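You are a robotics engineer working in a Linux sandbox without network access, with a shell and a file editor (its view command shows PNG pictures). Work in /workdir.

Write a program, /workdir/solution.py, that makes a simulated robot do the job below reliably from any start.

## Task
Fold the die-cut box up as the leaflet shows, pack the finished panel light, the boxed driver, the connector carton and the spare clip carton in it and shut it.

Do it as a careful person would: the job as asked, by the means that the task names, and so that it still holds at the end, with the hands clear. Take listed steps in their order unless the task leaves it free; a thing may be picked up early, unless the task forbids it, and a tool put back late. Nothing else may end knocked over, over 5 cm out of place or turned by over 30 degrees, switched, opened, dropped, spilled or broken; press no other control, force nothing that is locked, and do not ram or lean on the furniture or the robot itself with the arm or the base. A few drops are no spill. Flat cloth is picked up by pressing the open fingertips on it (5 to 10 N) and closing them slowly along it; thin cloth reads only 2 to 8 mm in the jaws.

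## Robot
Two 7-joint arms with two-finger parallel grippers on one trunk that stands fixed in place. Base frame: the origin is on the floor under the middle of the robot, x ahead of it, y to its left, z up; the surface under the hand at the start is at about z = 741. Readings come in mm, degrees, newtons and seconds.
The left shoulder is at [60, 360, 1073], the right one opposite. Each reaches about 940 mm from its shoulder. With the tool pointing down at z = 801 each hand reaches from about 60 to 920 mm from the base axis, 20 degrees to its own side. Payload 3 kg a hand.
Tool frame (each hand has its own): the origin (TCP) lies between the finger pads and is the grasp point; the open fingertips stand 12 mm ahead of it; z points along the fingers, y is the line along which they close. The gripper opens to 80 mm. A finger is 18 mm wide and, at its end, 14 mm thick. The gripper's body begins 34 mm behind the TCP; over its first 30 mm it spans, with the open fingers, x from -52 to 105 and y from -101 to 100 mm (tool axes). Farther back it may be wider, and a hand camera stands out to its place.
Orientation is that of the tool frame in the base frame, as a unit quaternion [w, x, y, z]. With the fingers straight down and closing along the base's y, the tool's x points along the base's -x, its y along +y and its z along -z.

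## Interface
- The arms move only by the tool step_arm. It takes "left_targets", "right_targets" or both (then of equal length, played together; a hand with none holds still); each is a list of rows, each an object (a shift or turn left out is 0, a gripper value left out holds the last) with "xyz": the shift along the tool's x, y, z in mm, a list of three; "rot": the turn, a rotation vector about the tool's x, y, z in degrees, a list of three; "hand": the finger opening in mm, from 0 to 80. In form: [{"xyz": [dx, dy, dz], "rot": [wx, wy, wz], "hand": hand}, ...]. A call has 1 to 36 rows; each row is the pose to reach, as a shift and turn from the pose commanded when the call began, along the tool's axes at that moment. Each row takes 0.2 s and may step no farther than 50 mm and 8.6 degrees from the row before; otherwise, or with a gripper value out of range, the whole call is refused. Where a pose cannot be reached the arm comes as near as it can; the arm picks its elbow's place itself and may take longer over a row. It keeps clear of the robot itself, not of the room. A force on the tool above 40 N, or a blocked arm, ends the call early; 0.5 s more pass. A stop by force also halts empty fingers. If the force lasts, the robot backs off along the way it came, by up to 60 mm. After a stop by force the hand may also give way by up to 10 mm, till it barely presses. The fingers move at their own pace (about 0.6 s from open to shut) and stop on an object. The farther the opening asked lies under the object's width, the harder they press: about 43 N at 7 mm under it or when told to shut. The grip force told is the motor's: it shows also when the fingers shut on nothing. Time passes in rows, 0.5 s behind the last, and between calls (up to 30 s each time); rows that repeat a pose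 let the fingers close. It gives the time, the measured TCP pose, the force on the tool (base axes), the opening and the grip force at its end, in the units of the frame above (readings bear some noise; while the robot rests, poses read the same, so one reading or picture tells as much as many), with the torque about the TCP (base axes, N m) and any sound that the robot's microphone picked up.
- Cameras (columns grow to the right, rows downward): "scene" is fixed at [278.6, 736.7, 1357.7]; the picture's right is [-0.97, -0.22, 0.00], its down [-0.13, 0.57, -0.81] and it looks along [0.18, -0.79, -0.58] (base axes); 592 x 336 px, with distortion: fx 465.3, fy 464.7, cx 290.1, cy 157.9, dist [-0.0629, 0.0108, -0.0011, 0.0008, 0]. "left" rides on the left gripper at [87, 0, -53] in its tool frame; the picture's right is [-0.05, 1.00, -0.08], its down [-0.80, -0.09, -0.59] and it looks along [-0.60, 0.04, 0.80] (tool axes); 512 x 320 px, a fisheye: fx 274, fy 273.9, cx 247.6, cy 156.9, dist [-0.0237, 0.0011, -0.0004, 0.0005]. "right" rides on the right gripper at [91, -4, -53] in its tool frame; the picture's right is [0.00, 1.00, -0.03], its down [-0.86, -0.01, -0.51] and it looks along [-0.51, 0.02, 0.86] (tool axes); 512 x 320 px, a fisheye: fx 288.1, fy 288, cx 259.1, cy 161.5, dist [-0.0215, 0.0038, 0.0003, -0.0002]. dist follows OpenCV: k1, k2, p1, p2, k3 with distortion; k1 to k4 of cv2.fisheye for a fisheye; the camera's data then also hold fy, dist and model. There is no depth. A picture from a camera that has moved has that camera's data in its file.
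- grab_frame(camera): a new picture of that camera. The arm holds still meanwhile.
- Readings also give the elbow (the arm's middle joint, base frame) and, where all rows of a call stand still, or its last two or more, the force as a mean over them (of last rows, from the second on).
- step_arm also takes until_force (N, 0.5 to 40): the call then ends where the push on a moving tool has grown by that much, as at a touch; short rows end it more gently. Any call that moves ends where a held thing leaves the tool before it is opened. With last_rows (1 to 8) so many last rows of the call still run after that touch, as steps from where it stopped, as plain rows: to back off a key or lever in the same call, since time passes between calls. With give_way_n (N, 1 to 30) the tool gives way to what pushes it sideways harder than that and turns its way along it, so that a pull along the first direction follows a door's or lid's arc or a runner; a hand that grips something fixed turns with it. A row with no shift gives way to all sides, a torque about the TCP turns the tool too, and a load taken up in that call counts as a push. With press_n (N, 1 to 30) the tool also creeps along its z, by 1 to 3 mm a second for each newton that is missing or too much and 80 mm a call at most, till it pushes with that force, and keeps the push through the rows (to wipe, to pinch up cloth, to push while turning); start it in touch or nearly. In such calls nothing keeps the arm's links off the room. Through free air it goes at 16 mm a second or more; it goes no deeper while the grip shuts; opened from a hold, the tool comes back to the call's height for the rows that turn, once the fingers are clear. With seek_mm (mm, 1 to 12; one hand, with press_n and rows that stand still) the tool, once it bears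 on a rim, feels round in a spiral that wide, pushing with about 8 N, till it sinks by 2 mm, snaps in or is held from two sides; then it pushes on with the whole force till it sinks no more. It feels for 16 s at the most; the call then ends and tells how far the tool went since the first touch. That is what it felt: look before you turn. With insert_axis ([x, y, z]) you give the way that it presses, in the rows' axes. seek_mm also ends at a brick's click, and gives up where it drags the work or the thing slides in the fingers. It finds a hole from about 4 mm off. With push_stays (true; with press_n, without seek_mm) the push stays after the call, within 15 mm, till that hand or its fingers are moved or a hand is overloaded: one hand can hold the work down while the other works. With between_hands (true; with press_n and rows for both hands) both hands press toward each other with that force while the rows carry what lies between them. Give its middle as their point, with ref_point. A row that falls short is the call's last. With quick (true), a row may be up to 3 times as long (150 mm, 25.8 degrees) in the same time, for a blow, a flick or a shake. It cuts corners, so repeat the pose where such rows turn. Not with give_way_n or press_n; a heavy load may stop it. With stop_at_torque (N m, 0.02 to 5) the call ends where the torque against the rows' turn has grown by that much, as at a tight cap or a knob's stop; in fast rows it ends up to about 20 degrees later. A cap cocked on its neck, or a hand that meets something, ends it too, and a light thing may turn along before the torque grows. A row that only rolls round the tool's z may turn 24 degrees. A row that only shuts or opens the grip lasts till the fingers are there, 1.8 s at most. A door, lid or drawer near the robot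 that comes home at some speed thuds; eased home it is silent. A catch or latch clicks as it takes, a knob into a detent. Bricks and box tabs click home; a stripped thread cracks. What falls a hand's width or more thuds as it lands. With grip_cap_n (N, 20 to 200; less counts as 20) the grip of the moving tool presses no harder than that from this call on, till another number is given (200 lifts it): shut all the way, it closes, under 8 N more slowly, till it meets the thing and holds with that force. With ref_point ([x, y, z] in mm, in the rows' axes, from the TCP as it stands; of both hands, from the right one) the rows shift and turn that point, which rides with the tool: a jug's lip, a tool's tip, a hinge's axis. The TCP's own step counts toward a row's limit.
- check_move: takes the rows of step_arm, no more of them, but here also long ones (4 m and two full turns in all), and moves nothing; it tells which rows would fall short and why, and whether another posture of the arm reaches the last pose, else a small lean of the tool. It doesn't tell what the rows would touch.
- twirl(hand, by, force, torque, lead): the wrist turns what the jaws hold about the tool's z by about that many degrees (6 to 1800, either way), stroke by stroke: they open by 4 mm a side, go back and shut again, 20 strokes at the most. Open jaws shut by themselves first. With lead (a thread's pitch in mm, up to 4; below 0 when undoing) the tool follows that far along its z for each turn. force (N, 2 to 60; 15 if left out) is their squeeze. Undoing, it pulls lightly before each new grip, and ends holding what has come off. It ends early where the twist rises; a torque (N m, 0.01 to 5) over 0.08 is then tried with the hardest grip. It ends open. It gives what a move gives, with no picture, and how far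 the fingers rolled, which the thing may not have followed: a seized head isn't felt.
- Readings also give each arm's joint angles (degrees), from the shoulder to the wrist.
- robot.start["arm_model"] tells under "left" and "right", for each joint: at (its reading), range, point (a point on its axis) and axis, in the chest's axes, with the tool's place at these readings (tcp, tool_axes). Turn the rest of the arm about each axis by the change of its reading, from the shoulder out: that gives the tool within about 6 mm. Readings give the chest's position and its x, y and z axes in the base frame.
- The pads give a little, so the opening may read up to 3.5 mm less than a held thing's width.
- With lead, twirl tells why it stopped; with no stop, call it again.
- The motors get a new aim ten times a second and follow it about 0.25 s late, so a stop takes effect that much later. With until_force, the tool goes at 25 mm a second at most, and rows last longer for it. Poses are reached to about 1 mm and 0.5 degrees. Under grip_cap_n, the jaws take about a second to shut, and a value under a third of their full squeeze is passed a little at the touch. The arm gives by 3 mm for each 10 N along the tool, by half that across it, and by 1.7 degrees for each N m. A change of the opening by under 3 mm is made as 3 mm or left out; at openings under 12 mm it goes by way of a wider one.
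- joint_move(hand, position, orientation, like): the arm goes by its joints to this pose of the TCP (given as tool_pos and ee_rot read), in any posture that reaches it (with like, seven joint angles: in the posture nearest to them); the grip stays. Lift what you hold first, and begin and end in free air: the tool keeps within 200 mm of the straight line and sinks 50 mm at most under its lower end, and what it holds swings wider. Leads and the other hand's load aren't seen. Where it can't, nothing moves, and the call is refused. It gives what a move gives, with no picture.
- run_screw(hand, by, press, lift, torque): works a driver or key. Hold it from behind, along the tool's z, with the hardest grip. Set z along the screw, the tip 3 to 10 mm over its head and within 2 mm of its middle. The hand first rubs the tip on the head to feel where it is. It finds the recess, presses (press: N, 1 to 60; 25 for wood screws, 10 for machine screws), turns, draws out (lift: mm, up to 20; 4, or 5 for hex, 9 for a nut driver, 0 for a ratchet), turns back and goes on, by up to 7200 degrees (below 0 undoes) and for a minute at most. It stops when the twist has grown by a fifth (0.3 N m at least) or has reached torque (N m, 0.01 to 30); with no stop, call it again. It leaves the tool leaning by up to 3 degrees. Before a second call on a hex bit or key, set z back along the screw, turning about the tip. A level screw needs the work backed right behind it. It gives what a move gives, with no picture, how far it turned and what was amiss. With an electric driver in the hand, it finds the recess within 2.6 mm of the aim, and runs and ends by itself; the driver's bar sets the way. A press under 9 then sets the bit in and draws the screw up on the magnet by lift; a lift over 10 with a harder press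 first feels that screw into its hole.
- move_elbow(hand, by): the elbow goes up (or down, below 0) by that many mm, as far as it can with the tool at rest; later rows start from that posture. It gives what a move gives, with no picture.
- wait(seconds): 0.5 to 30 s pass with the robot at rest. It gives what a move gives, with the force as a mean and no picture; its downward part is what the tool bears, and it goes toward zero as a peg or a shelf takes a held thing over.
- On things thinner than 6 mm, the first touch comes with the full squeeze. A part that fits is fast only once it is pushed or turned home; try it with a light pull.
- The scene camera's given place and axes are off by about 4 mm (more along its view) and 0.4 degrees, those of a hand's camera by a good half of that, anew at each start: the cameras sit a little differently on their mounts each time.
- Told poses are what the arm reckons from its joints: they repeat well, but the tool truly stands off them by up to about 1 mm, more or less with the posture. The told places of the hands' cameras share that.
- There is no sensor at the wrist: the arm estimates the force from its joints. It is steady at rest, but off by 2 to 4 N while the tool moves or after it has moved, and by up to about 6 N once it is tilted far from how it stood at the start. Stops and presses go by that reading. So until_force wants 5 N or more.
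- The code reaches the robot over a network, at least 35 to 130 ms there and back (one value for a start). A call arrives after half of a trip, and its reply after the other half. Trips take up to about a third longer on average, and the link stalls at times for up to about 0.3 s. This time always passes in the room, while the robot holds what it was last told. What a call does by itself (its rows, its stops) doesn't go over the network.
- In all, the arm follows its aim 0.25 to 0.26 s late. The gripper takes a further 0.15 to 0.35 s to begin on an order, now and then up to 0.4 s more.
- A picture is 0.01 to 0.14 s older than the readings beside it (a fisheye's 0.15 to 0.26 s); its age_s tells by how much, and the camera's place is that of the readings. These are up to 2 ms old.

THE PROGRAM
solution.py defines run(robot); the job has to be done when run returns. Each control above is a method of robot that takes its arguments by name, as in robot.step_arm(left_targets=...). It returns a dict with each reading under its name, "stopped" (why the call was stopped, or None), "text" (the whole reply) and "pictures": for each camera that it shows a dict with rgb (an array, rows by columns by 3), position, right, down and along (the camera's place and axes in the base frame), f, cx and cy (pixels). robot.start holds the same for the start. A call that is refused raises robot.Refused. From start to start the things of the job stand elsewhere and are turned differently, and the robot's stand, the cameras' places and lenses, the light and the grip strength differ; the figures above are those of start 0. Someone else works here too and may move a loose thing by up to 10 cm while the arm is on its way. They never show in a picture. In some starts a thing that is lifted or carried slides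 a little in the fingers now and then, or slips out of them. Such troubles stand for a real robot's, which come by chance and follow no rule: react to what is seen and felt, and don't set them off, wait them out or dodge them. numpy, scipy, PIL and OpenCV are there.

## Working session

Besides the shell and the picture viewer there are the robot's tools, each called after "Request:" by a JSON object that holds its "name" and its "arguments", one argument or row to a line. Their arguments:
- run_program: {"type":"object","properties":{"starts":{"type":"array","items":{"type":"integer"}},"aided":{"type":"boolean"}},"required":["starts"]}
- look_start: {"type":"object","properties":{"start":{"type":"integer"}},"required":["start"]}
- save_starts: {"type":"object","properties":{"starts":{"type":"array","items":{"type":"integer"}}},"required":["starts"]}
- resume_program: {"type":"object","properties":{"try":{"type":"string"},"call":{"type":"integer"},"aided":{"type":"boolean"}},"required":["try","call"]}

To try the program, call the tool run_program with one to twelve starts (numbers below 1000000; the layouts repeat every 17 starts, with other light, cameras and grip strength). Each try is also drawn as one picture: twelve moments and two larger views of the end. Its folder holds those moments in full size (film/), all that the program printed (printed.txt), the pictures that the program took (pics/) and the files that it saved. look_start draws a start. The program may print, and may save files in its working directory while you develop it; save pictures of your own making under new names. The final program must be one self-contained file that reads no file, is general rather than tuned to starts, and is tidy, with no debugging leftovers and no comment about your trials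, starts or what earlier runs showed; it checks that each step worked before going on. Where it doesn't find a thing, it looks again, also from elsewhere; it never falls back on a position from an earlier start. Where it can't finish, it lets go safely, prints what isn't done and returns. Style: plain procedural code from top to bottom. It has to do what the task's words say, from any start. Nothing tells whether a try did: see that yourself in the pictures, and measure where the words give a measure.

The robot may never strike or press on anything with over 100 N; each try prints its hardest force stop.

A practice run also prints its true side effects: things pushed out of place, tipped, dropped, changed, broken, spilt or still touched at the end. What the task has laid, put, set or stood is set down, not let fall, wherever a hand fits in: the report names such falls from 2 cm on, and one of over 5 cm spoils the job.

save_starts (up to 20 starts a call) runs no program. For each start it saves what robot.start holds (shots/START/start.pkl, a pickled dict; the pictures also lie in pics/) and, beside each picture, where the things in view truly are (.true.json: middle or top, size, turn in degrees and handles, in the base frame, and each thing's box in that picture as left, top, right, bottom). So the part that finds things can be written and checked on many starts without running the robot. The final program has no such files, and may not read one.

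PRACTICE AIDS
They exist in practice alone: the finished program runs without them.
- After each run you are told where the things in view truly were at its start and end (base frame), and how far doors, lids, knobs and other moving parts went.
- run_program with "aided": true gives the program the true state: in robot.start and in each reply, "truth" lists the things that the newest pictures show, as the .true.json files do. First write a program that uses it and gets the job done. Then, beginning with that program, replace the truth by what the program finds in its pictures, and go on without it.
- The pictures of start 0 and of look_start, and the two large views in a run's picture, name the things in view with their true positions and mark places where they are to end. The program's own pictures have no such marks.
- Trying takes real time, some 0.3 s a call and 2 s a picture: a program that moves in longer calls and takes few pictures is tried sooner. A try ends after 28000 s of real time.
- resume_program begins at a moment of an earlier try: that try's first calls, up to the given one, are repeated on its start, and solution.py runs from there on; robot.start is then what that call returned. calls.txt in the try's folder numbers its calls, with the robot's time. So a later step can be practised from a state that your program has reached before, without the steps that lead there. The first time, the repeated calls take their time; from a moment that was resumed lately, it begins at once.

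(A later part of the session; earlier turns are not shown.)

Request:
{"name": "run_program", "arguments": {
  "starts": [57,58,59,60,61,62,63,64,65,66,67,68],
  "aided": true
}}

```text
start 57: the program ran to its end; ended at 1385 s after 673 calls; force stops 0; side effects: none; picture: runs/093_start57/film.png
truly, at the start (base frame, mm): die-cut box middle [651.0, 77.0, 746.0], turned 142.0 degrees; finished panel light middle [642.0, 366.0, 833.0], turned 2.0 degrees; die-cut box inside top [650.0, 76.0, 747.0], turned 142.0 degrees; boxed driver middle [883.0, -453.0, 755.0], turned -113.0 degrees; connector carton middle [514.0, -429.0, 754.0], turned 28.0 degrees; spare clip carton middle [698.0, -463.0, 754.0], turned 30.0 degrees; die-cut box left lid wing middle [607.0, -201.0, 746.0], turned to 0.0 degrees (shut 90.0, open 0.0); die-cut box lid flap middle [432.0, -206.0, 746.0], turned to 0.0 degrees (shut 90.0, open 0.0); spring clip middle [570.0, 358.0, 832.0], turned to -0.0 degrees (shut 0.0, open 140.0); die-cut box right side middle [536.0, 167.0, 746.0], turned to 0.0 degrees (shut 90.0, open 0.0); die-cut box right back ear middle [460.0, 69.0, 746.0], turned to 0.0 degrees (shut 90.0, open 0.0); die-cut box lid middle [502.0, -115.0, 746.0], turned to -0.0 degrees (shut 90.0, open 0.0); die-cut box right front ear middle [612.0, 264.0, 746.0], turned to 0.0 degrees (shut 90.0, open 0.0); spring clip middle [715.0, 362.0, 832.0], turned to -0.0 degrees (shut 0.0, open 140.0); die-cut box back wall middle [575.0, -21.0, 746.0], turned to -0.0 degrees (shut 90.0, open 0.0); die-cut box left back ear middle [691.0, -110.0, 746.0], turned to 0.0 degrees (shut 90.0, open 0.0)
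truly, at the end (base frame, mm): die-cut box wall top middle [588.0, 105.0, 799.0], turned to 83.9 degrees (shut 90.0, open 0.0); die-cut box front wall middle [588.0, 109.0, 772.0], turned to 89.5 degrees (shut 90.0, open 0.0); die-cut box back wall middle [594.0, -88.0, 772.0], turned to 87.6 degrees (shut 90.0, open 0.0); die-cut box inner wall middle [589.0, 102.0, 773.0], turned to 95.3 degrees (shut 90.0, open 0.0); die-cut box lid flap middle [589.0, 97.0, 775.0], turned to 87.1 degrees (shut 90.0, open 0.0); die-cut box lid middle [591.0, 4.0, 798.0], turned to 92.7 degrees (shut 90.0, open 0.0); die-cut box left side middle [711.0, 14.0, 772.0], turned to 89.3 degrees (shut 90.0, open 0.0); die-cut box right lid wing middle [476.0, 4.0, 777.0], turned to 88.6 degrees (shut 90.0, open 0.0); die-cut box right side middle [471.0, 8.0, 772.0], turned to 89.8 degrees (shut 90.0, open 0.0)
truly, parts that move: die-cut box left lid wing turns from 90 (shut) to 0 (open) degrees: 0 at the start, 0 to 164.9 on the way, 88.8 at the end; die-cut box lid flap turns from 90 (shut) to 0 (open) degrees: 0 at the start, -1 to 98.6 on the way, 87.1 at the end; spring clip turns from 0 (shut) to 140 (open) degrees: -0 at the start, -0 to -0 on the way, -0 at the end; die-cut box right side turns from 90 (shut) to 0 (open) degrees: 0 at the start, 0 to 144 on the way, 89.8 at the end; die-cut box right back ear turns from 90 (shut) to 0 (open) degrees: 0 at the start, -19.6 to 170.5 on the way, 89.5 at the end; die-cut box lid turns from 90 (shut) to 0 (open) degrees: -0 at the start, -1.7 to 92.7 on the way, 92.7 at the end; die-cut box right front ear turns from 90 (shut) to 0 (open) degrees: 0 at the start, -19.7 to 169.6 on the way, 89.6 at the end; spring clip turns from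 0 (shut) to 140 (open) degrees: -0 at the start, -0 to -0 on the way, -0 at the end

start 58: the program ran to its end; ended at 1359 s after 671 calls; force stops 0; side effects: none; picture: runs/093_start58/film.png
truly, at the start (base frame, mm): die-cut box middle [545.0, 85.0, 749.0], turned -161.0 degrees; finished panel light middle [536.0, 384.0, 836.0], turned 6.0 degrees; die-cut box inside top [545.0, 84.0, 751.0], turned -161.0 degrees; boxed driver middle [865.0, -284.0, 759.0], turned -160.0 degrees; connector carton middle [652.0, -403.0, 758.0], turned -48.0 degrees; spare clip carton middle [490.0, -290.0, 758.0], turned 127.0 degrees; die-cut box lid flap middle [664.0, -252.0, 749.0], turned to 0.0 degrees (shut 90.0, open 0.0); spring clip middle [464.0, 370.0, 836.0], turned to -0.0 degrees (shut 0.0, open 140.0); spring clip middle [609.0, 385.0, 836.0], turned to -0.0 degrees (shut 0.0, open 140.0); die-cut box right lid wing middle [499.0, -193.0, 749.0], turned to 0.0 degrees (shut 90.0, open 0.0); die-cut box lid middle [626.0, -144.0, 749.0], turned to 0.0 degrees (shut 90.0, open 0.0); die-cut box front wall middle [503.0, 202.0, 749.0], turned to -0.0 degrees (shut 90.0, open 0.0); die-cut box wall top middle [493.0, 231.0, 749.0], turned to -0.0 degrees (shut 90.0, open 0.0); die-cut box inner wall middle [483.0, 258.0, 749.0], turned to -0.0 degrees (shut 90.0, open 0.0); die-cut box left front ear middle [641.0, 250.0, 749.0], turned to 0.0 degrees (shut 90.0, open 0.0); die-cut box left side middle [682.0, 134.0, 749.0], turned to 0.0 degrees (shut 90.0, open 0.0)
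truly, at the end (base frame, mm): die-cut box wall top middle [523.0, 109.0, 803.0], turned to 80.8 degrees (shut 90.0, open 0.0); die-cut box lid flap middle [523.0, 102.0, 783.0], turned to 91.0 degrees (shut 90.0, open 0.0); die-cut box front wall middle [523.0, 112.0, 776.0], turned to 89.5 degrees (shut 90.0, open 0.0); die-cut box back wall middle [523.0, -83.0, 776.0], turned to 90.0 degrees (shut 90.0, open 0.0); die-cut box lid middle [523.0, 10.0, 804.0], turned to 89.1 degrees (shut 90.0, open 0.0); die-cut box left side middle [643.0, 15.0, 776.0], turned to 89.2 degrees (shut 90.0, open 0.0); die-cut box right lid wing middle [407.0, 14.0, 783.0], turned to 88.3 degrees (shut 90.0, open 0.0); die-cut box right side middle [403.0, 15.0, 776.0], turned to 90.0 degrees (shut 90.0, open 0.0); box leaflet middle [899.0, 32.0, 880.0], turned -83.0 degrees
truly, parts that move: die-cut box lid flap turns from 90 (shut) to 0 (open) degrees: 0 at the start, -1.1 to 108 on the way, 91 at the end; spring clip turns from 0 (shut) to 140 (open) degrees: -0 at the start, -0 to -0 on the way, -0 at the end; spring clip turns from 0 (shut) to 140 (open) degrees: -0 at the start, -0 to -0 on the way, -0 at the end; die-cut box right lid wing turns from 90 (shut) to 0 (open) degrees: 0 at the start, -0.3 to 165.1 on the way, 88.3 at the end; die-cut box lid turns from 90 (shut) to 0 (open) degrees: 0 at the start, -1.7 to 89.1 on the way, 89.1 at the end; die-cut box front wall turns from 90 (shut) to 0 (open) degrees: -0 at the start, -0 to 90.8 on the way, 89.5 at the end; die-cut box wall top turns from 90 (shut) to 0 (open) degrees: -0 at the start, -0 to 97.7 on the way, 80.8 at the end; die-cut box inner wall turns from 90 (shut) to 0 (open) degrees: -0 at the start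, -9.3 to 109.7 on the way, 98.3 at the end

start 59: the program ran to its end; ended at 1337 s after 681 calls; force stops 0; side effects: none; picture: runs/093_start59/film.png
truly, at the start (base frame, mm): die-cut box middle [607.0, 23.0, 744.0], turned 169.0 degrees; finished panel light middle [624.0, 336.0, 831.0], turned 0.0 degrees; die-cut box inside top [606.0, 21.0, 745.0], turned 169.0 degrees; boxed driver middle [572.0, -496.0, 753.0], turned -91.0 degrees; connector carton middle [840.0, -404.0, 752.0], turned 8.0 degrees; spare clip carton middle [561.0, -387.0, 752.0], turned 99.0 degrees; die-cut box lid flap middle [540.0, -329.0, 744.0], turned to 0.0 degrees (shut 90.0, open 0.0); die-cut box lid middle [562.0, -216.0, 744.0], turned to 0.0 degrees (shut 90.0, open 0.0); die-cut box right side middle [463.0, 50.0, 744.0], turned to 0.0 degrees (shut 90.0, open 0.0); die-cut box left lid wing middle [695.0, -245.0, 744.0], turned to 0.0 degrees (shut 90.0, open 0.0); die-cut box right front ear middle [486.0, 171.0, 744.0], turned to 0.0 degrees (shut 90.0, open 0.0); die-cut box right back ear middle [440.0, -71.0, 744.0], turned to 0.0 degrees (shut 90.0, open 0.0); die-cut box front wall middle [630.0, 145.0, 744.0], turned to -0.0 degrees (shut 90.0, open 0.0); die-cut box right lid wing middle [427.0, -194.0, 744.0], turned to 0.0 degrees (shut 90.0, open 0.0); spring clip middle [551.0, 330.0, 830.0], turned to -0.0 degrees (shut 0.0, open 140.0); die-cut box wall top middle [635.0, 175.0, 744.0], turned to -0.0 degrees (shut 90.0, open 0.0)
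truly, at the end (base frame, mm): die-cut box wall top middle [558.0, 115.0, 797.0], turned to 81.5 degrees (shut 90.0, open 0.0); die-cut box lid flap middle [558.0, 108.0, 777.0], turned to 91.2 degrees (shut 90.0, open 0.0); die-cut box front wall middle [558.0, 118.0, 770.0], turned to 89.5 degrees (shut 90.0, open 0.0); die-cut box back wall middle [563.0, -77.0, 770.0], turned to 90.2 degrees (shut 90.0, open 0.0); die-cut box lid middle [561.0, 16.0, 798.0], turned to 88.9 degrees (shut 90.0, open 0.0); die-cut box left side middle [680.0, 23.0, 770.0], turned to 89.2 degrees (shut 90.0, open 0.0); die-cut box right side middle [441.0, 18.0, 770.0], turned to 90.1 degrees (shut 90.0, open 0.0); box leaflet middle [958.0, -111.0, 875.0], turned -101.0 degrees
truly, parts that move: die-cut box lid flap turns from 90 (shut) to 0 (open) degrees: 0 at the start, -1.1 to 111.5 on the way, 91.2 at the end; die-cut box lid turns from 90 (shut) to 0 (open) degrees: 0 at the start, -1.5 to 88.9 on the way, 88.9 at the end; die-cut box right side turns from 90 (shut) to 0 (open) degrees: 0 at the start, -0.1 to 144 on the way, 90.1 at the end; die-cut box left lid wing turns from 90 (shut) to 0 (open) degrees: 0 at the start, 0 to 164.2 on the way, 87.9 at the end; die-cut box right front ear turns from 90 (shut) to 0 (open) degrees: 0 at the start, -19.6 to 168.9 on the way, 89.6 at the end; die-cut box right back ear turns from 90 (shut) to 0 (open) degrees: 0 at the start, -19.5 to 168.7 on the way, 90.9 at the end; die-cut box front wall turns from 90 (shut) to 0 (open) degrees: -0 at the start, -0 to 91.1 on the way, 89.5 at the end; die-cut box right lid wing turns from 90 (shut) to 0 (open) degrees: 0 at the start, 0 to 166.3 on the way, 88.6 at the end

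start 60: the program ran to its end; ended at 1375 s after 688 calls; force stops 0; side effects: none; picture: runs/093_start60/film.png
truly, at the start (base frame, mm): die-cut box middle [674.0, 55.0, 750.0], turned 176.0 degrees; finished panel light middle [609.0, 308.0, 837.0], turned 6.0 degrees; die-cut box inside top [674.0, 53.0, 752.0], turned 176.0 degrees; boxed driver middle [648.0, -501.0, 760.0], turned -114.0 degrees; connector carton middle [635.0, -372.0, 759.0], turned 168.0 degrees; spare clip carton middle [766.0, -399.0, 759.0], turned 137.0 degrees; spring clip middle [538.0, 295.0, 837.0], turned to -0.0 degrees (shut 0.0, open 140.0); die-cut box right lid wing middle [523.0, -183.0, 750.0], turned to 0.0 degrees (shut 90.0, open 0.0); spring clip middle [682.0, 309.0, 837.0], turned to -0.0 degrees (shut 0.0, open 140.0); die-cut box right front ear middle [536.0, 188.0, 750.0], turned to 0.0 degrees (shut 90.0, open 0.0); die-cut box right back ear middle [521.0, -59.0, 750.0], turned to 0.0 degrees (shut 90.0, open 0.0); die-cut box lid middle [659.0, -188.0, 750.0], turned to 0.0 degrees (shut 90.0, open 0.0); die-cut box right side middle [528.0, 64.0, 750.0], turned to 0.0 degrees (shut 90.0, open 0.0); die-cut box lid flap middle [652.0, -302.0, 750.0], turned to 0.0 degrees (shut 90.0, open 0.0); die-cut box front wall middle [682.0, 179.0, 750.0], turned to -0.0 degrees (shut 90.0, open 0.0); die-cut box wall top middle [684.0, 209.0, 750.0], turned to -0.0 degrees (shut 90.0, open 0.0)
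truly, at the end (base frame, mm): die-cut box wall top middle [573.0, 100.0, 804.0], turned to 80.4 degrees (shut 90.0, open 0.0); die-cut box back wall middle [580.0, -93.0, 777.0], turned to 87.6 degrees (shut 90.0, open 0.0); die-cut box front wall middle [573.0, 103.0, 777.0], turned to 89.5 degrees (shut 90.0, open 0.0); die-cut box inner wall middle [574.0, 96.0, 779.0], turned to 98.8 degrees (shut 90.0, open 0.0); die-cut box lid flap middle [574.0, 92.0, 780.0], turned to 87.0 degrees (shut 90.0, open 0.0); die-cut box lid middle [577.0, -2.0, 803.0], turned to 92.8 degrees (shut 90.0, open 0.0); die-cut box left side middle [696.0, 10.0, 777.0], turned to 89.3 degrees (shut 90.0, open 0.0); die-cut box right lid wing middle [462.0, -2.0, 782.0], turned to 89.2 degrees (shut 90.0, open 0.0); die-cut box right side middle [457.0, 1.0, 777.0], turned to 89.9 degrees (shut 90.0, open 0.0); box leaflet middle [985.0, -93.0, 882.0], turned -81.0 degrees
truly, parts that move: spring clip turns from 0 (shut) to 140 (open) degrees: -0 at the start, -0 to -0 on the way, -0 at the end; die-cut box right lid wing turns from 90 (shut) to 0 (open) degrees: 0 at the start, -0.1 to 166.8 on the way, 89.2 at the end; spring clip turns from 0 (shut) to 140 (open) degrees: -0 at the start, -0 to -0 on the way, -0 at the end; die-cut box right front ear turns from 90 (shut) to 0 (open) degrees: 0 at the start, -19.8 to 168.5 on the way, 89.6 at the end; die-cut box right back ear turns from 90 (shut) to 0 (open) degrees: 0 at the start, -19.8 to 169.4 on the way, 89.5 at the end; die-cut box lid turns from 90 (shut) to 0 (open) degrees: 0 at the start, -1.7 to 92.8 on the way, 92.8 at the end; die-cut box right side turns from 90 (shut) to 0 (open) degrees: 0 at the start, 0 to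 144.1 on the way, 89.9 at the end; die-cut box lid flap turns from 90 (shut) to 0 (open) degrees: 0 at the start, -1.2 to 97 on the way, 87 at the end

start 61: the program ran to its end; ended at 1372 s after 682 calls; force stops 2, the hardest at 40 N; side effects: none; picture: runs/093_start61/film.png
truly, at the start (base frame, mm): die-cut box middle [535.0, 10.0, 735.0], turned -172.0 degrees; finished panel light middle [569.0, 374.0, 822.0], turned 2.0 degrees; die-cut box inside top [535.0, 8.0, 736.0], turned -172.0 degrees; boxed driver middle [778.0, -315.0, 744.0], turned 7.0 degrees; connector carton middle [528.0, -412.0, 743.0], turned 38.0 degrees; spare clip carton middle [664.0, -393.0, 743.0], turned 48.0 degrees; die-cut box lid flap middle [582.0, -345.0, 735.0], turned to 0.0 degrees (shut 90.0, open 0.0); spring clip middle [497.0, 366.0, 821.0], turned to -0.0 degrees (shut 0.0, open 140.0); die-cut box wall top middle [515.0, 163.0, 735.0], turned to -0.0 degrees (shut 90.0, open 0.0); die-cut box inner wall middle [511.0, 192.0, 735.0], turned to -0.0 degrees (shut 90.0, open 0.0); die-cut box front wall middle [519.0, 133.0, 735.0], turned to -0.0 degrees (shut 90.0, open 0.0); die-cut box lid middle [567.0, -231.0, 735.0], turned to 0.0 degrees (shut 90.0, open 0.0); spring clip middle [642.0, 372.0, 821.0], turned to -0.0 degrees (shut 0.0, open 140.0); die-cut box right lid wing middle [433.0, -253.0, 735.0], turned to 0.0 degrees (shut 90.0, open 0.0); die-cut box left front ear middle [664.0, 152.0, 735.0], turned to -0.0 degrees (shut 90.0, open 0.0); die-cut box left side middle [680.0, 29.0, 735.0], turned to 0.0 degrees (shut 90.0, open 0.0)
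truly, at the end (base frame, mm): die-cut box wall top middle [524.0, 117.0, 788.0], turned to 82.0 degrees (shut 90.0, open 0.0); die-cut box back wall middle [533.0, -76.0, 761.0], turned to 88.0 degrees (shut 90.0, open 0.0); die-cut box front wall middle [524.0, 120.0, 761.0], turned to 89.5 degrees (shut 90.0, open 0.0); die-cut box inner wall middle [524.0, 113.0, 763.0], turned to 97.2 degrees (shut 90.0, open 0.0); die-cut box lid flap middle [524.0, 109.0, 764.0], turned to 87.5 degrees (shut 90.0, open 0.0); die-cut box lid middle [529.0, 16.0, 787.0], turned to 92.3 degrees (shut 90.0, open 0.0); die-cut box left side middle [648.0, 28.0, 761.0], turned to 89.3 degrees (shut 90.0, open 0.0); die-cut box right side middle [409.0, 17.0, 761.0], turned to 90.0 degrees (shut 90.0, open 0.0); box leaflet middle [922.0, -31.0, 866.0], turned -85.0 degrees
truly, parts that move: die-cut box lid flap turns from 90 (shut) to 0 (open) degrees: 0 at the start, -1.5 to 113.6 on the way, 87.5 at the end; spring clip turns from 0 (shut) to 140 (open) degrees: -0 at the start, -0 to -0 on the way, -0 at the end; die-cut box wall top turns from 90 (shut) to 0 (open) degrees: -0 at the start, -0 to 97 on the way, 82 at the end; die-cut box inner wall turns from 90 (shut) to 0 (open) degrees: -0 at the start, -8.9 to 110.1 on the way, 97.2 at the end; die-cut box front wall turns from 90 (shut) to 0 (open) degrees: -0 at the start, -0 to 90.9 on the way, 89.5 at the end; die-cut box lid turns from 90 (shut) to 0 (open) degrees: 0 at the start, -1.5 to 92.3 on the way, 92.3 at the end; spring clip turns from 0 (shut) to 140 (open) degrees: -0 at the start, -0 to -0 on the way, -0 at the end; die-cut box right lid wing turns from 90 (shut) to 0 (open) degrees: 0 at the start,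 -0.6 to 165 on the way, 88.3 at the end

start 62: the program ran to its end; ended at 720 s after 368 calls; force stops 2, the hardest at 48 N; side effects: pz box is still touched; pz light is still touched; picture: runs/093_start62/film.png
truly, at the start (base frame, mm): die-cut box middle [569.0, 15.0, 741.0], turned 142.0 degrees; finished panel light middle [577.0, 302.0, 828.0], turned -6.0 degrees; die-cut box inside top [568.0, 13.0, 743.0], turned 142.0 degrees; boxed driver middle [638.0, -348.0, 751.0], turned -177.0 degrees; connector carton middle [360.0, -449.0, 750.0], turned -175.0 degrees; spare clip carton middle [456.0, -406.0, 750.0], turned -8.0 degrees; die-cut box left lid wing middle [524.0, -264.0, 741.0], turned to 0.0 degrees (shut 90.0, open 0.0); spring clip middle [649.0, 289.0, 828.0], turned to -0.0 degrees (shut 0.0, open 140.0); spring clip middle [505.0, 305.0, 828.0], turned to -0.0 degrees (shut 0.0, open 140.0); die-cut box lid middle [419.0, -177.0, 741.0], turned to 0.0 degrees (shut 90.0, open 0.0); die-cut box lid flap middle [348.0, -267.0, 741.0], turned to 0.0 degrees (shut 90.0, open 0.0); die-cut box front wall middle [646.0, 112.0, 741.0], turned to -0.0 degrees (shut 90.0, open 0.0); die-cut box wall top middle [664.0, 136.0, 741.0], turned to -0.0 degrees (shut 90.0, open 0.0); die-cut box right front ear middle [530.0, 202.0, 741.0], turned to 0.0 degrees (shut 90.0, open 0.0); die-cut box left back ear middle [608.0, -173.0, 741.0], turned to 0.0 degrees (shut 90.0, open 0.0); die-cut box right side middle [454.0, 105.0, 741.0], turned to 0.0 degrees (shut 90.0, open 0.0)
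truly, at the end (base frame, mm): die-cut box middle [516.0, -10.0, 741.0], turned 173.0 degrees; finished panel light middle [580.0, 302.0, 828.0], turned -6.0 degrees; die-cut box inside top [516.0, -12.0, 743.0], turned 173.0 degrees; boxed driver middle [650.0, -489.0, 751.0], turned -178.0 degrees; connector carton middle [344.0, -585.0, 750.0], turned -175.0 degrees; spare clip carton middle [445.0, -532.0, 750.0], turned -6.0 degrees; die-cut box inner wall middle [533.0, 133.0, 810.0], turned to -0.1 degrees (shut 90.0, open 0.0); die-cut box back wall middle [502.0, -133.0, 741.0], turned to 0.0 degrees (shut 90.0, open 0.0); die-cut box wall top middle [532.0, 126.0, 781.0], turned to 32.7 degrees (shut 90.0, open 0.0); die-cut box left back ear middle [599.0, -115.0, 772.0], turned to 89.3 degrees (shut 90.0, open 0.0); die-cut box right back ear middle [412.0, -91.0, 772.0], turned to 92.6 degrees (shut 90.0, open 0.0); spring clip middle [507.0, 305.0, 830.0], turned to -0.0 degrees (shut 0.0, open 140.0); die-cut box left side middle [639.0, -24.0, 768.0], turned to 81.8 degrees (shut 90.0, open 0.0); die-cut box right side middle [394.0, 4.0, 768.0], turned to 81.8 degrees (shut 90.0, open 0.0); die-cut box front wall middle [530.0, 106.0, 760.0], turned to 43.4 degrees (shut 90.0, open 0.0); spring clip middle [651.0, 288.0, 826.0], turned to -0.0 degrees (shut 0.0, open 140.0)
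truly, parts that move: die-cut box left lid wing turns from 90 (shut) to 0 (open) degrees: 0 at the start, 0 to 0.1 on the way, 0.1 at the end; spring clip turns from 0 (shut) to 140 (open) degrees: -0 at the start, -0 to -0 on the way, -0 at the end; spring clip turns from 0 (shut) to 140 (open) degrees: -0 at the start, -0 to -0 on the way, -0 at the end; die-cut box lid turns from 90 (shut) to 0 (open) degrees: 0 at the start, 0 to 0.1 on the way, 0 at the end; die-cut box lid flap turns from 90 (shut) to 0 (open) degrees: 0 at the start, 0 to 0 on the way, 0 at the end; die-cut box front wall turns from 90 (shut) to 0 (open) degrees: -0 at the start, -0 to 90.9 on the way, 43.4 at the end; die-cut box wall top turns from 90 (shut) to 0 (open) degrees: -0 at the start, -0 to 76.8 on the way, 32.7 at the end; die-cut box right front ear turns from 90 (shut) to 0 (open) degrees: 0 at the start, -22.9 to 170.8 on the way, 90.2 at the end

start 63: the program ran to its end; ended at 1353 s after 657 calls; force stops 0; side effects: none; picture: runs/093_start63/film.png
truly, at the start (base frame, mm): die-cut box middle [546.0, 13.0, 747.0], turned 170.0 degrees; finished panel light middle [522.0, 382.0, 834.0], turned 4.0 degrees; die-cut box inside top [545.0, 11.0, 749.0], turned 170.0 degrees; boxed driver middle [453.0, -428.0, 757.0], turned -17.0 degrees; connector carton middle [631.0, -510.0, 756.0], turned -179.0 degrees; spare clip carton middle [709.0, -329.0, 756.0], turned -95.0 degrees; die-cut box lid flap middle [486.0, -340.0, 747.0], turned to 0.0 degrees (shut 90.0, open 0.0); die-cut box lid middle [505.0, -227.0, 747.0], turned to 0.0 degrees (shut 90.0, open 0.0); die-cut box front wall middle [567.0, 135.0, 747.0], turned to -0.0 degrees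 (shut 90.0, open 0.0); die-cut box wall top middle [572.0, 165.0, 747.0], turned to -0.0 degrees (shut 90.0, open 0.0); die-cut box inner wall middle [577.0, 194.0, 747.0], turned to -0.0 degrees (shut 90.0, open 0.0); die-cut box left lid wing middle [638.0, -253.0, 747.0], turned to 0.0 degrees (shut 90.0, open 0.0); die-cut box left front ear middle [710.0, 110.0, 747.0], turned to -0.0 degrees (shut 90.0, open 0.0); die-cut box left side middle [690.0, -12.0, 747.0], turned to 0.0 degrees (shut 90.0, open 0.0); die-cut box back wall middle [525.0, -110.0, 747.0], turned to -0.0 degrees (shut 90.0, open 0.0); die-cut box right lid wing middle [370.0, -208.0, 747.0], turned to 0.0 degrees (shut 90.0, open 0.0)
truly, at the end (base frame, mm): die-cut box wall top middle [506.0, 100.0, 801.0], turned to 80.4 degrees (shut 90.0, open 0.0); die-cut box back wall middle [506.0, -93.0, 774.0], turned to 87.6 degrees (shut 90.0, open 0.0); die-cut box front wall middle [506.0, 104.0, 774.0], turned to 89.5 degrees (shut 90.0, open 0.0); die-cut box lid flap middle [506.0, 92.0, 780.0], turned to 87.8 degrees (shut 90.0, open 0.0); die-cut box inner wall middle [506.0, 97.0, 775.0], turned to 98.8 degrees (shut 90.0, open 0.0); die-cut box lid middle [506.0, -1.0, 801.0], turned to 91.9 degrees (shut 90.0, open 0.0); die-cut box left side middle [626.0, 6.0, 774.0], turned to 89.2 degrees (shut 90.0, open 0.0); die-cut box right lid wing middle [391.0, 3.0, 780.0], turned to 89.8 degrees (shut 90.0, open 0.0); die-cut box right side middle [387.0, 6.0, 774.0], turned to 89.9 degrees (shut 90.0, open 0.0); box leaflet middle [891.0, -66.0, 878.0], turned -84.0 degrees
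truly, parts that move: die-cut box lid flap turns from 90 (shut) to 0 (open) degrees: 0 at the start, -1.1 to 99.8 on the way, 87.8 at the end; die-cut box lid turns from 90 (shut) to 0 (open) degrees: 0 at the start, -1.7 to 91.9 on the way, 91.9 at the end; die-cut box front wall turns from 90 (shut) to 0 (open) degrees: -0 at the start, -0 to 91.1 on the way, 89.5 at the end; die-cut box wall top turns from 90 (shut) to 0 (open) degrees: -0 at the start, -0 to 98 on the way, 80.4 at the end; die-cut box inner wall turns from 90 (shut) to 0 (open) degrees: -0 at the start, -8.8 to 111.3 on the way, 98.8 at the end; die-cut box left lid wing turns from 90 (shut) to 0 (open) degrees: 0 at the start, 0 to 166.3 on the way, 88.7 at the end; die-cut box left front ear turns from 90 (shut) to 0 (open) degrees: -0 at the start, -19.8 to 167.9 on the way, 89.6 at the end; die-cut box left side turns from 90 (shut) to 0 (open) degrees: 0 at the start, 0 to 144 on the way, 89.2 at the end

start 64: the program ran to its end; ended at 1278 s after 648 calls; force stops 1, the hardest at 40 N; side effects: none; picture: runs/093_start64/film.png
truly, at the start (base frame, mm): die-cut box middle [561.0, 4.0, 745.0], turned -178.0 degrees; finished panel light middle [555.0, 278.0, 832.0], turned 2.0 degrees; die-cut box inside top [561.0, 2.0, 747.0], turned -178.0 degrees; boxed driver middle [723.0, -574.0, 755.0], turned -124.0 degrees; connector carton middle [515.0, -452.0, 754.0], turned -122.0 degrees; spare clip carton middle [748.0, -425.0, 754.0], turned -171.0 degrees; spring clip middle [483.0, 270.0, 832.0], turned to -0.0 degrees (shut 0.0, open 140.0); die-cut box front wall middle [557.0, 128.0, 745.0], turned to -0.0 degrees (shut 90.0, open 0.0); die-cut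 box wall top middle [556.0, 158.0, 745.0], turned to -0.0 degrees (shut 90.0, open 0.0); die-cut box right front ear middle [411.0, 123.0, 745.0], turned to -0.0 degrees (shut 90.0, open 0.0); die-cut box inner wall middle [556.0, 188.0, 745.0], turned to -0.0 degrees (shut 90.0, open 0.0); spring clip middle [628.0, 275.0, 832.0], turned to -0.0 degrees (shut 0.0, open 140.0); die-cut box right side middle [415.0, 0.0, 745.0], turned to 0.0 degrees (shut 90.0, open 0.0); die-cut box lid flap middle [572.0, -354.0, 745.0], turned to 0.0 degrees (shut 90.0, open 0.0); die-cut box left front ear middle [703.0, 132.0, 745.0], turned to -0.0 degrees (shut 90.0, open 0.0); die-cut box back wall middle [565.0, -120.0, 745.0], turned to -0.0 degrees (shut 90.0, open 0.0)
truly, at the end (base frame, mm): die-cut box wall top middle [505.0, 80.0, 799.0], turned to 79.3 degrees (shut 90.0, open 0.0); die-cut box back wall middle [508.0, -113.0, 772.0], turned to 87.7 degrees (shut 90.0, open 0.0); die-cut box front wall middle [505.0, 84.0, 772.0], turned to 89.6 degrees (shut 90.0, open 0.0); die-cut box inner wall middle [505.0, 77.0, 774.0], turned to 99.7 degrees (shut 90.0, open 0.0); die-cut box lid middle [506.0, -21.0, 796.0], turned to 93.6 degrees (shut 90.0, open 0.0); die-cut box left side middle [626.0, -13.0, 772.0], turned to 89.5 degrees (shut 90.0, open 0.0); die-cut box right side middle [387.0, -15.0, 772.0], turned to 90.2 degrees (shut 90.0, open 0.0); box leaflet middle [872.0, -170.0, 876.0], turned -92.0 degrees
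truly, parts that move: spring clip turns from 0 (shut) to 140 (open) degrees: -0 at the start, -0 to -0 on the way, -0 at the end; die-cut box front wall turns from 90 (shut) to 0 (open) degrees: -0 at the start, -0 to 91 on the way, 89.6 at the end; die-cut box wall top turns from 90 (shut) to 0 (open) degrees: -0 at the start, -0 to 97.3 on the way, 79.3 at the end; die-cut box right front ear turns from 90 (shut) to 0 (open) degrees: -0 at the start, -19.1 to 167.1 on the way, 89.6 at the end; die-cut box inner wall turns from 90 (shut) to 0 (open) degrees: -0 at the start, -8.6 to 111 on the way, 99.7 at the end; spring clip turns from 0 (shut) to 140 (open) degrees: -0 at the start, -0 to -0 on the way, -0 at the end; die-cut box right side turns from 90 (shut) to 0 (open) degrees: 0 at the start, -0.1 to 143.6 on the way, 90.2 at the end; die-cut box lid flap turns from 90 (shut) to 0 (open) degrees: 0 at the start, -1.3 to 92.9 on the way, 86.3 at the end

start 65: the program ran to its end; ended at 1422 s after 681 calls; force stops 0; side effects: none; picture: runs/093_start65/film.png
truly, at the start (base frame, mm): die-cut box middle [679.0, -60.0, 745.0], turned 178.0 degrees; finished panel light middle [672.0, 352.0, 832.0], turned 1.0 degrees; die-cut box inside top [679.0, -62.0, 746.0], turned 178.0 degrees; boxed driver middle [908.0, -394.0, 754.0], turned -175.0 degrees; connector carton middle [882.0, -334.0, 753.0], turned 29.0 degrees; spare clip carton middle [660.0, -492.0, 753.0], turned 32.0 degrees; spring clip middle [599.0, 345.0, 832.0], turned to -0.0 degrees (shut 0.0, open 140.0); die-cut box inner wall middle [686.0, 123.0, 745.0], turned to -0.0 degrees (shut 90.0, open 0.0); die-cut box wall top middle [685.0, 94.0, 745.0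], turned to -0.0 degrees (shut 90.0, open 0.0); die-cut box right front ear middle [538.0, 68.0, 745.0], turned to -0.0 degrees (shut 90.0, open 0.0); die-cut box front wall middle [683.0, 64.0, 745.0], turned to -0.0 degrees (shut 90.0, open 0.0); spring clip middle [744.0, 347.0, 832.0], turned to -0.0 degrees (shut 0.0, open 140.0); die-cut box right lid wing middle [535.0, -302.0, 745.0], turned to 0.0 degrees (shut 90.0, open 0.0); die-cut box right back ear middle [529.0, -179.0, 745.0], turned to 0.0 degrees (shut 90.0, open 0.0); die-cut box right side middle [533.0, -55.0, 745.0], turned to 0.0 degrees (shut 90.0, open 0.0); die-cut box left front ear middle [829.0, 58.0, 745.0], turned to -0.0 degrees (shut 90.0, open 0.0)
truly, at the end (base frame, mm): die-cut box wall top middle [606.0, 105.0, 798.0], turned to 83.0 degrees (shut 90.0, open 0.0); die-cut box front wall middle [605.0, 108.0, 772.0], turned to 89.5 degrees (shut 90.0, open 0.0); die-cut box back wall middle [613.0, -88.0, 772.0], turned to 87.7 degrees (shut 90.0, open 0.0); die-cut box inner wall middle [606.0, 101.0, 773.0], turned to 96.2 degrees (shut 90.0, open 0.0); die-cut box lid flap middle [606.0, 97.0, 773.0], turned to 86.6 degrees (shut 90.0, open 0.0); die-cut box lid middle [609.0, 3.0, 797.0], turned to 93.2 degrees (shut 90.0, open 0.0); die-cut box left side middle [729.0, 15.0, 772.0], turned to 89.4 degrees (shut 90.0, open 0.0); die-cut box right lid wing middle [494.0, 2.0, 776.0], turned to 89.6 degrees (shut 90.0, open 0.0); die-cut box right side middle [490.0, 6.0, 772.0], turned to 90.0 degrees (shut 90.0, open 0.0); box leaflet middle [993.0, 4.0, 876.0], turned -86.0 degrees
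truly, parts that move: spring clip turns from 0 (shut) to 140 (open) degrees: -0 at the start, -0 to -0 on the way, -0 at the end; die-cut box inner wall turns from 90 (shut) to 0 (open) degrees: -0 at the start, -8.6 to 112.3 on the way, 96.2 at the end; die-cut box wall top turns from 90 (shut) to 0 (open) degrees: -0 at the start, -0 to 98.1 on the way, 83 at the end; die-cut box right front ear turns from 90 (shut) to 0 (open) degrees: -0 at the start, -21.2 to 171.2 on the way, 89.6 at the end; die-cut box front wall turns from 90 (shut) to 0 (open) degrees: -0 at the start, -0 to 91 on the way, 89.5 at the end; spring clip turns from 0 (shut) to 140 (open) degrees: -0 at the start, -0 to -0 on the way, -0 at the end; die-cut box right lid wing turns from 90 (shut) to 0 (open) degrees: 0 at the start, -10.1 to 166.3 on the way, 89.6 at the end; die-cut box right back ear turns from 90 (shut) to 0 (open) degrees: 0 at the start, -21.2 to 170.3 on the way, 89.5 at the end

start 66: the program ran to its end; ended at 1389 s after 670 calls; force stops 0; side effects: none; picture: runs/093_start66/film.png
truly, at the start (base frame, mm): die-cut box middle [572.0, -99.0, 745.0], turned -179.0 degrees; finished panel light middle [630.0, 195.0, 832.0], turned -3.0 degrees; die-cut box inside top [572.0, -101.0, 746.0], turned -179.0 degrees; boxed driver middle [501.0, -583.0, 754.0], turned -101.0 degrees; connector carton middle [890.0, -531.0, 753.0], turned -8.0 degrees; spare clip carton middle [730.0, -548.0, 753.0], turned 178.0 degrees; spring clip middle [557.0, 193.0, 831.0], turned to -0.0 degrees (shut 0.0, open 140.0); die-cut box right front ear middle [423.0, 22.0, 745.0], turned to 0.0 degrees (shut 90.0, open 0.0); die-cut box wall top middle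 [569.0, 55.0, 745.0], turned to -0.0 degrees (shut 90.0, open 0.0); die-cut box inner wall middle [568.0, 84.0, 745.0], turned to -0.0 degrees (shut 90.0, open 0.0); die-cut box front wall middle [569.0, 25.0, 745.0], turned to -0.0 degrees (shut 90.0, open 0.0); die-cut box right side middle [426.0, -102.0, 745.0], turned to 0.0 degrees (shut 90.0, open 0.0); spring clip middle [702.0, 186.0, 831.0], turned to -0.0 degrees (shut 0.0, open 140.0); die-cut box lid flap middle [578.0, -457.0, 745.0], turned to 0.0 degrees (shut 90.0, open 0.0); die-cut box right lid wing middle [440.0, -349.0, 745.0], turned to 0.0 degrees (shut 90.0, open 0.0); die-cut box left front ear middle [715.0, 27.0, 745.0], turned to -0.0 degrees (shut 90.0, open 0.0)
truly, at the end (base frame, mm): die-cut box wall top middle [553.0, -7.0, 798.0], turned to 84.3 degrees (shut 90.0, open 0.0); die-cut box front wall middle [553.0, -4.0, 771.0], turned to 89.5 degrees (shut 90.0, open 0.0); die-cut box back wall middle [555.0, -200.0, 771.0], turned to 87.6 degrees (shut 90.0, open 0.0); die-cut box inner wall middle [553.0, -11.0, 772.0], turned to 94.9 degrees (shut 90.0, open 0.0); die-cut box lid flap middle [553.0, -15.0, 775.0], turned to 87.3 degrees (shut 90.0, open 0.0); die-cut box lid middle [554.0, -109.0, 798.0], turned to 92.4 degrees (shut 90.0, open 0.0); die-cut box left side middle [674.0, -100.0, 771.0], turned to 89.3 degrees (shut 90.0, open 0.0); die-cut box right lid wing middle [439.0, -107.0, 777.0], turned to 90.6 degrees (shut 90.0, open 0.0); die-cut box right side middle [435.0, -103.0, 771.0], turned to 89.9 degrees (shut 90.0, open 0.0); box leaflet middle [964.0, -143.0, 876.0], turned -87.0 degrees
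truly, parts that move: spring clip turns from 0 (shut) to 140 (open) degrees: -0 at the start, -0 to -0 on the way, -0 at the end; die-cut box right front ear turns from 90 (shut) to 0 (open) degrees: 0 at the start, -21.6 to 169 on the way, 89.6 at the end; die-cut box wall top turns from 90 (shut) to 0 (open) degrees: -0 at the start, -0 to 98 on the way, 84.3 at the end; die-cut box inner wall turns from 90 (shut) to 0 (open) degrees: -0 at the start, -8.5 to 109.4 on the way, 94.9 at the end; die-cut box front wall turns from 90 (shut) to 0 (open) degrees: -0 at the start, -0 to 91 on the way, 89.5 at the end; die-cut box right side turns from 90 (shut) to 0 (open) degrees: 0 at the start, -0.1 to 144.8 on the way, 89.9 at the end; spring clip turns from 0 (shut) to 140 (open) degrees: -0 at the start, -0 to -0 on the way, -0 at the end; die-cut box lid flap turns from 90 (shut) to 0 (open) degrees: 0 at the start, -1.1 to 95 on the way, 87.3 at the end

start 67: the program ran to its end; ended at 1343 s after 655 calls; force stops 1, the hardest at 40 N; side effects: none; picture: runs/093_start67/film.png
truly, at the start (base frame, mm): die-cut box middle [643.0, -86.0, 737.0], turned 162.0 degrees; finished panel light middle [682.0, 248.0, 824.0], turned -5.0 degrees; die-cut box inside top [643.0, -87.0, 739.0], turned 162.0 degrees; boxed driver middle [741.0, -622.0, 747.0], turned 58.0 degrees; connector carton middle [748.0, -483.0, 746.0], turned 112.0 degrees; spare clip carton middle [567.0, -576.0, 746.0], turned 108.0 degrees; die-cut box right front ear middle [543.0, 77.0, 737.0], turned to 0.0 degrees (shut 90.0, open 0.0); die-cut box right side middle [505.0, -40.0, 737.0], turned to 0.0 degrees (shut 90.0, open 0.0); spring clip middle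 [610.0, 249.0, 824.0], turned to -0.0 degrees (shut 0.0, open 140.0); die-cut box front wall middle [682.0, 33.0, 737.0], turned to -0.0 degrees (shut 90.0, open 0.0); die-cut box right back ear middle [466.0, -158.0, 737.0], turned to 0.0 degrees (shut 90.0, open 0.0); die-cut box wall top middle [691.0, 61.0, 737.0], turned to -0.0 degrees (shut 90.0, open 0.0); die-cut box inner wall middle [700.0, 89.0, 737.0], turned to -0.0 degrees (shut 90.0, open 0.0); spring clip middle [754.0, 235.0, 824.0], turned to -0.0 degrees (shut 0.0, open 140.0); die-cut box back wall middle [605.0, -204.0, 737.0], turned to -0.0 degrees (shut 90.0, open 0.0); die-cut box right lid wing middle [438.0, -278.0, 737.0], turned to 0.0 degrees (shut 90.0, open 0.0)
truly, at the end (base frame, mm): die-cut box wall top middle [592.0, 69.0, 790.0], turned to 85.6 degrees (shut 90.0, open 0.0); die-cut box front wall middle [592.0, 72.0, 764.0], turned to 89.5 degrees (shut 90.0, open 0.0); die-cut box lid flap middle [593.0, 61.0, 770.0], turned to 87.9 degrees (shut 90.0, open 0.0); die-cut box inner wall middle [592.0, 65.0, 765.0], turned to 93.6 degrees (shut 90.0, open 0.0); die-cut box back wall middle [598.0, -124.0, 764.0], turned to 87.6 degrees (shut 90.0, open 0.0); die-cut box lid middle [596.0, -33.0, 791.0], turned to 91.7 degrees (shut 90.0, open 0.0); die-cut box left side middle [715.0, -22.0, 764.0], turned to 89.2 degrees (shut 90.0, open 0.0); die-cut box right lid wing middle [480.0, -32.0, 770.0], turned to 89.2 degrees (shut 90.0, open 0.0); die-cut box right side middle [476.0, -29.0, 764.0], turned to 90.0 degrees (shut 90.0, open 0.0); box leaflet middle [998.0, -121.0, 868.0], turned -97.0 degrees
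truly, parts that move: die-cut box right front ear turns from 90 (shut) to 0 (open) degrees: 0 at the start, -21.1 to 169.3 on the way, 89.6 at the end; die-cut box right side turns from 90 (shut) to 0 (open) degrees: 0 at the start, -0.1 to 144.4 on the way, 90 at the end; spring clip turns from 0 (shut) to 140 (open) degrees: -0 at the start, -0 to -0 on the way, -0 at the end; die-cut box front wall turns from 90 (shut) to 0 (open) degrees: -0 at the start, -0 to 91.2 on the way, 89.5 at the end; die-cut box right back ear turns from 90 (shut) to 0 (open) degrees: 0 at the start, -21.1 to 169.3 on the way, 89.5 at the end; die-cut box wall top turns from 90 (shut) to 0 (open) degrees: -0 at the start, -0 to 96.8 on the way, 85.6 at the end; die-cut box inner wall turns from 90 (shut) to 0 (open) degrees: -0 at the start, -8.7 to 110.3 on the way, 93.6 at the end; spring clip turns from 0 (shut) to 140 (open) degrees: -0 at the start, -0 to -0 on the way, -0 at the end

start 68: the program ran to its end; ended at 1385 s after 685 calls; force stops 0; side effects: none; picture: runs/093_start68/film.png
truly, at the start (base frame, mm): die-cut box middle [552.0, 45.0, 750.0], turned 166.0 degrees; finished panel light middle [522.0, 340.0, 837.0], turned -4.0 degrees; die-cut box inside top [551.0, 43.0, 751.0], turned 166.0 degrees; boxed driver middle [542.0, -375.0, 759.0], turned 159.0 degrees; connector carton middle [326.0, -329.0, 758.0], turned 51.0 degrees; spare clip carton middle [408.0, -363.0, 758.0], turned -94.0 degrees; spring clip middle [594.0, 330.0, 836.0], turned to -0.0 degrees (shut 0.0, open 140.0); die-cut box front wall middle [581.0, 166.0, 750.0], turned to -0.0 degrees (shut 90.0, open 0.0); die-cut box wall top middle [588.0, 195.0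, 750.0], turned to -0.0 degrees (shut 90.0, open 0.0); die-cut box inner wall middle [595.0, 223.0, 750.0], turned to -0.0 degrees (shut 90.0, open 0.0); spring clip middle [449.0, 339.0, 836.0], turned to -0.0 degrees (shut 0.0, open 140.0); die-cut box lid flap middle [468.0, -303.0, 750.0], turned to 0.0 degrees (shut 90.0, open 0.0); die-cut box left front ear middle [723.0, 131.0, 750.0], turned to 0.0 degrees (shut 90.0, open 0.0); die-cut box right front ear middle [439.0, 199.0, 750.0], turned to 0.0 degrees (shut 90.0, open 0.0); die-cut box left side middle [694.0, 11.0, 750.0], turned to 0.0 degrees (shut 90.0, open 0.0); die-cut box lid middle [495.0, -192.0, 750.0], turned to 0.0 degrees (shut 90.0, open 0.0)
truly, at the end (base frame, mm): die-cut box wall top middle [483.0, 99.0, 803.0], turned to 79.6 degrees (shut 90.0, open 0.0); die-cut box back wall middle [482.0, -95.0, 776.0], turned to 87.7 degrees (shut 90.0, open 0.0); die-cut box front wall middle [483.0, 102.0, 776.0], turned to 89.6 degrees (shut 90.0, open 0.0); die-cut box inner wall middle [483.0, 95.0, 778.0], turned to 99.5 degrees (shut 90.0, open 0.0); die-cut box lid middle [482.0, -3.0, 801.0], turned to 93.3 degrees (shut 90.0, open 0.0); die-cut box left side middle [602.0, 3.0, 776.0], turned to 89.4 degrees (shut 90.0, open 0.0); die-cut box right lid wing middle [366.0, 1.0, 780.0], turned to 88.3 degrees (shut 90.0, open 0.0); die-cut box right side middle [363.0, 5.0, 776.0], turned to 89.9 degrees (shut 90.0, open 0.0); box leaflet middle [813.0, -107.0, 881.0], turned -98.0 degrees
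truly, parts that move: spring clip turns from 0 (shut) to 140 (open) degrees: -0 at the start, -0 to -0 on the way, -0 at the end; die-cut box front wall turns from 90 (shut) to 0 (open) degrees: -0 at the start, -0 to 90.5 on the way, 89.6 at the end; die-cut box wall top turns from 90 (shut) to 0 (open) degrees: -0 at the start, -0 to 97.3 on the way, 79.6 at the end; die-cut box inner wall turns from 90 (shut) to 0 (open) degrees: -0 at the start, -9.3 to 110.9 on the way, 99.5 at the end; spring clip turns from 0 (shut) to 140 (open) degrees: -0 at the start, -0 to -0 on the way, -0 at the end; die-cut box lid flap turns from 90 (shut) to 0 (open) degrees: 0 at the start, -1.1 to 93.6 on the way, 86.5 at the end; die-cut box left front ear turns from 90 (shut) to 0 (open) degrees: 0 at the start, -23.9 to 169.1 on the way, 89.6 at the end; die-cut box right front ear turns from 90 (shut) to 0 (open) degrees: 0 at the start, -18.6 to 167.7 on the way, 89.6 at the end
```

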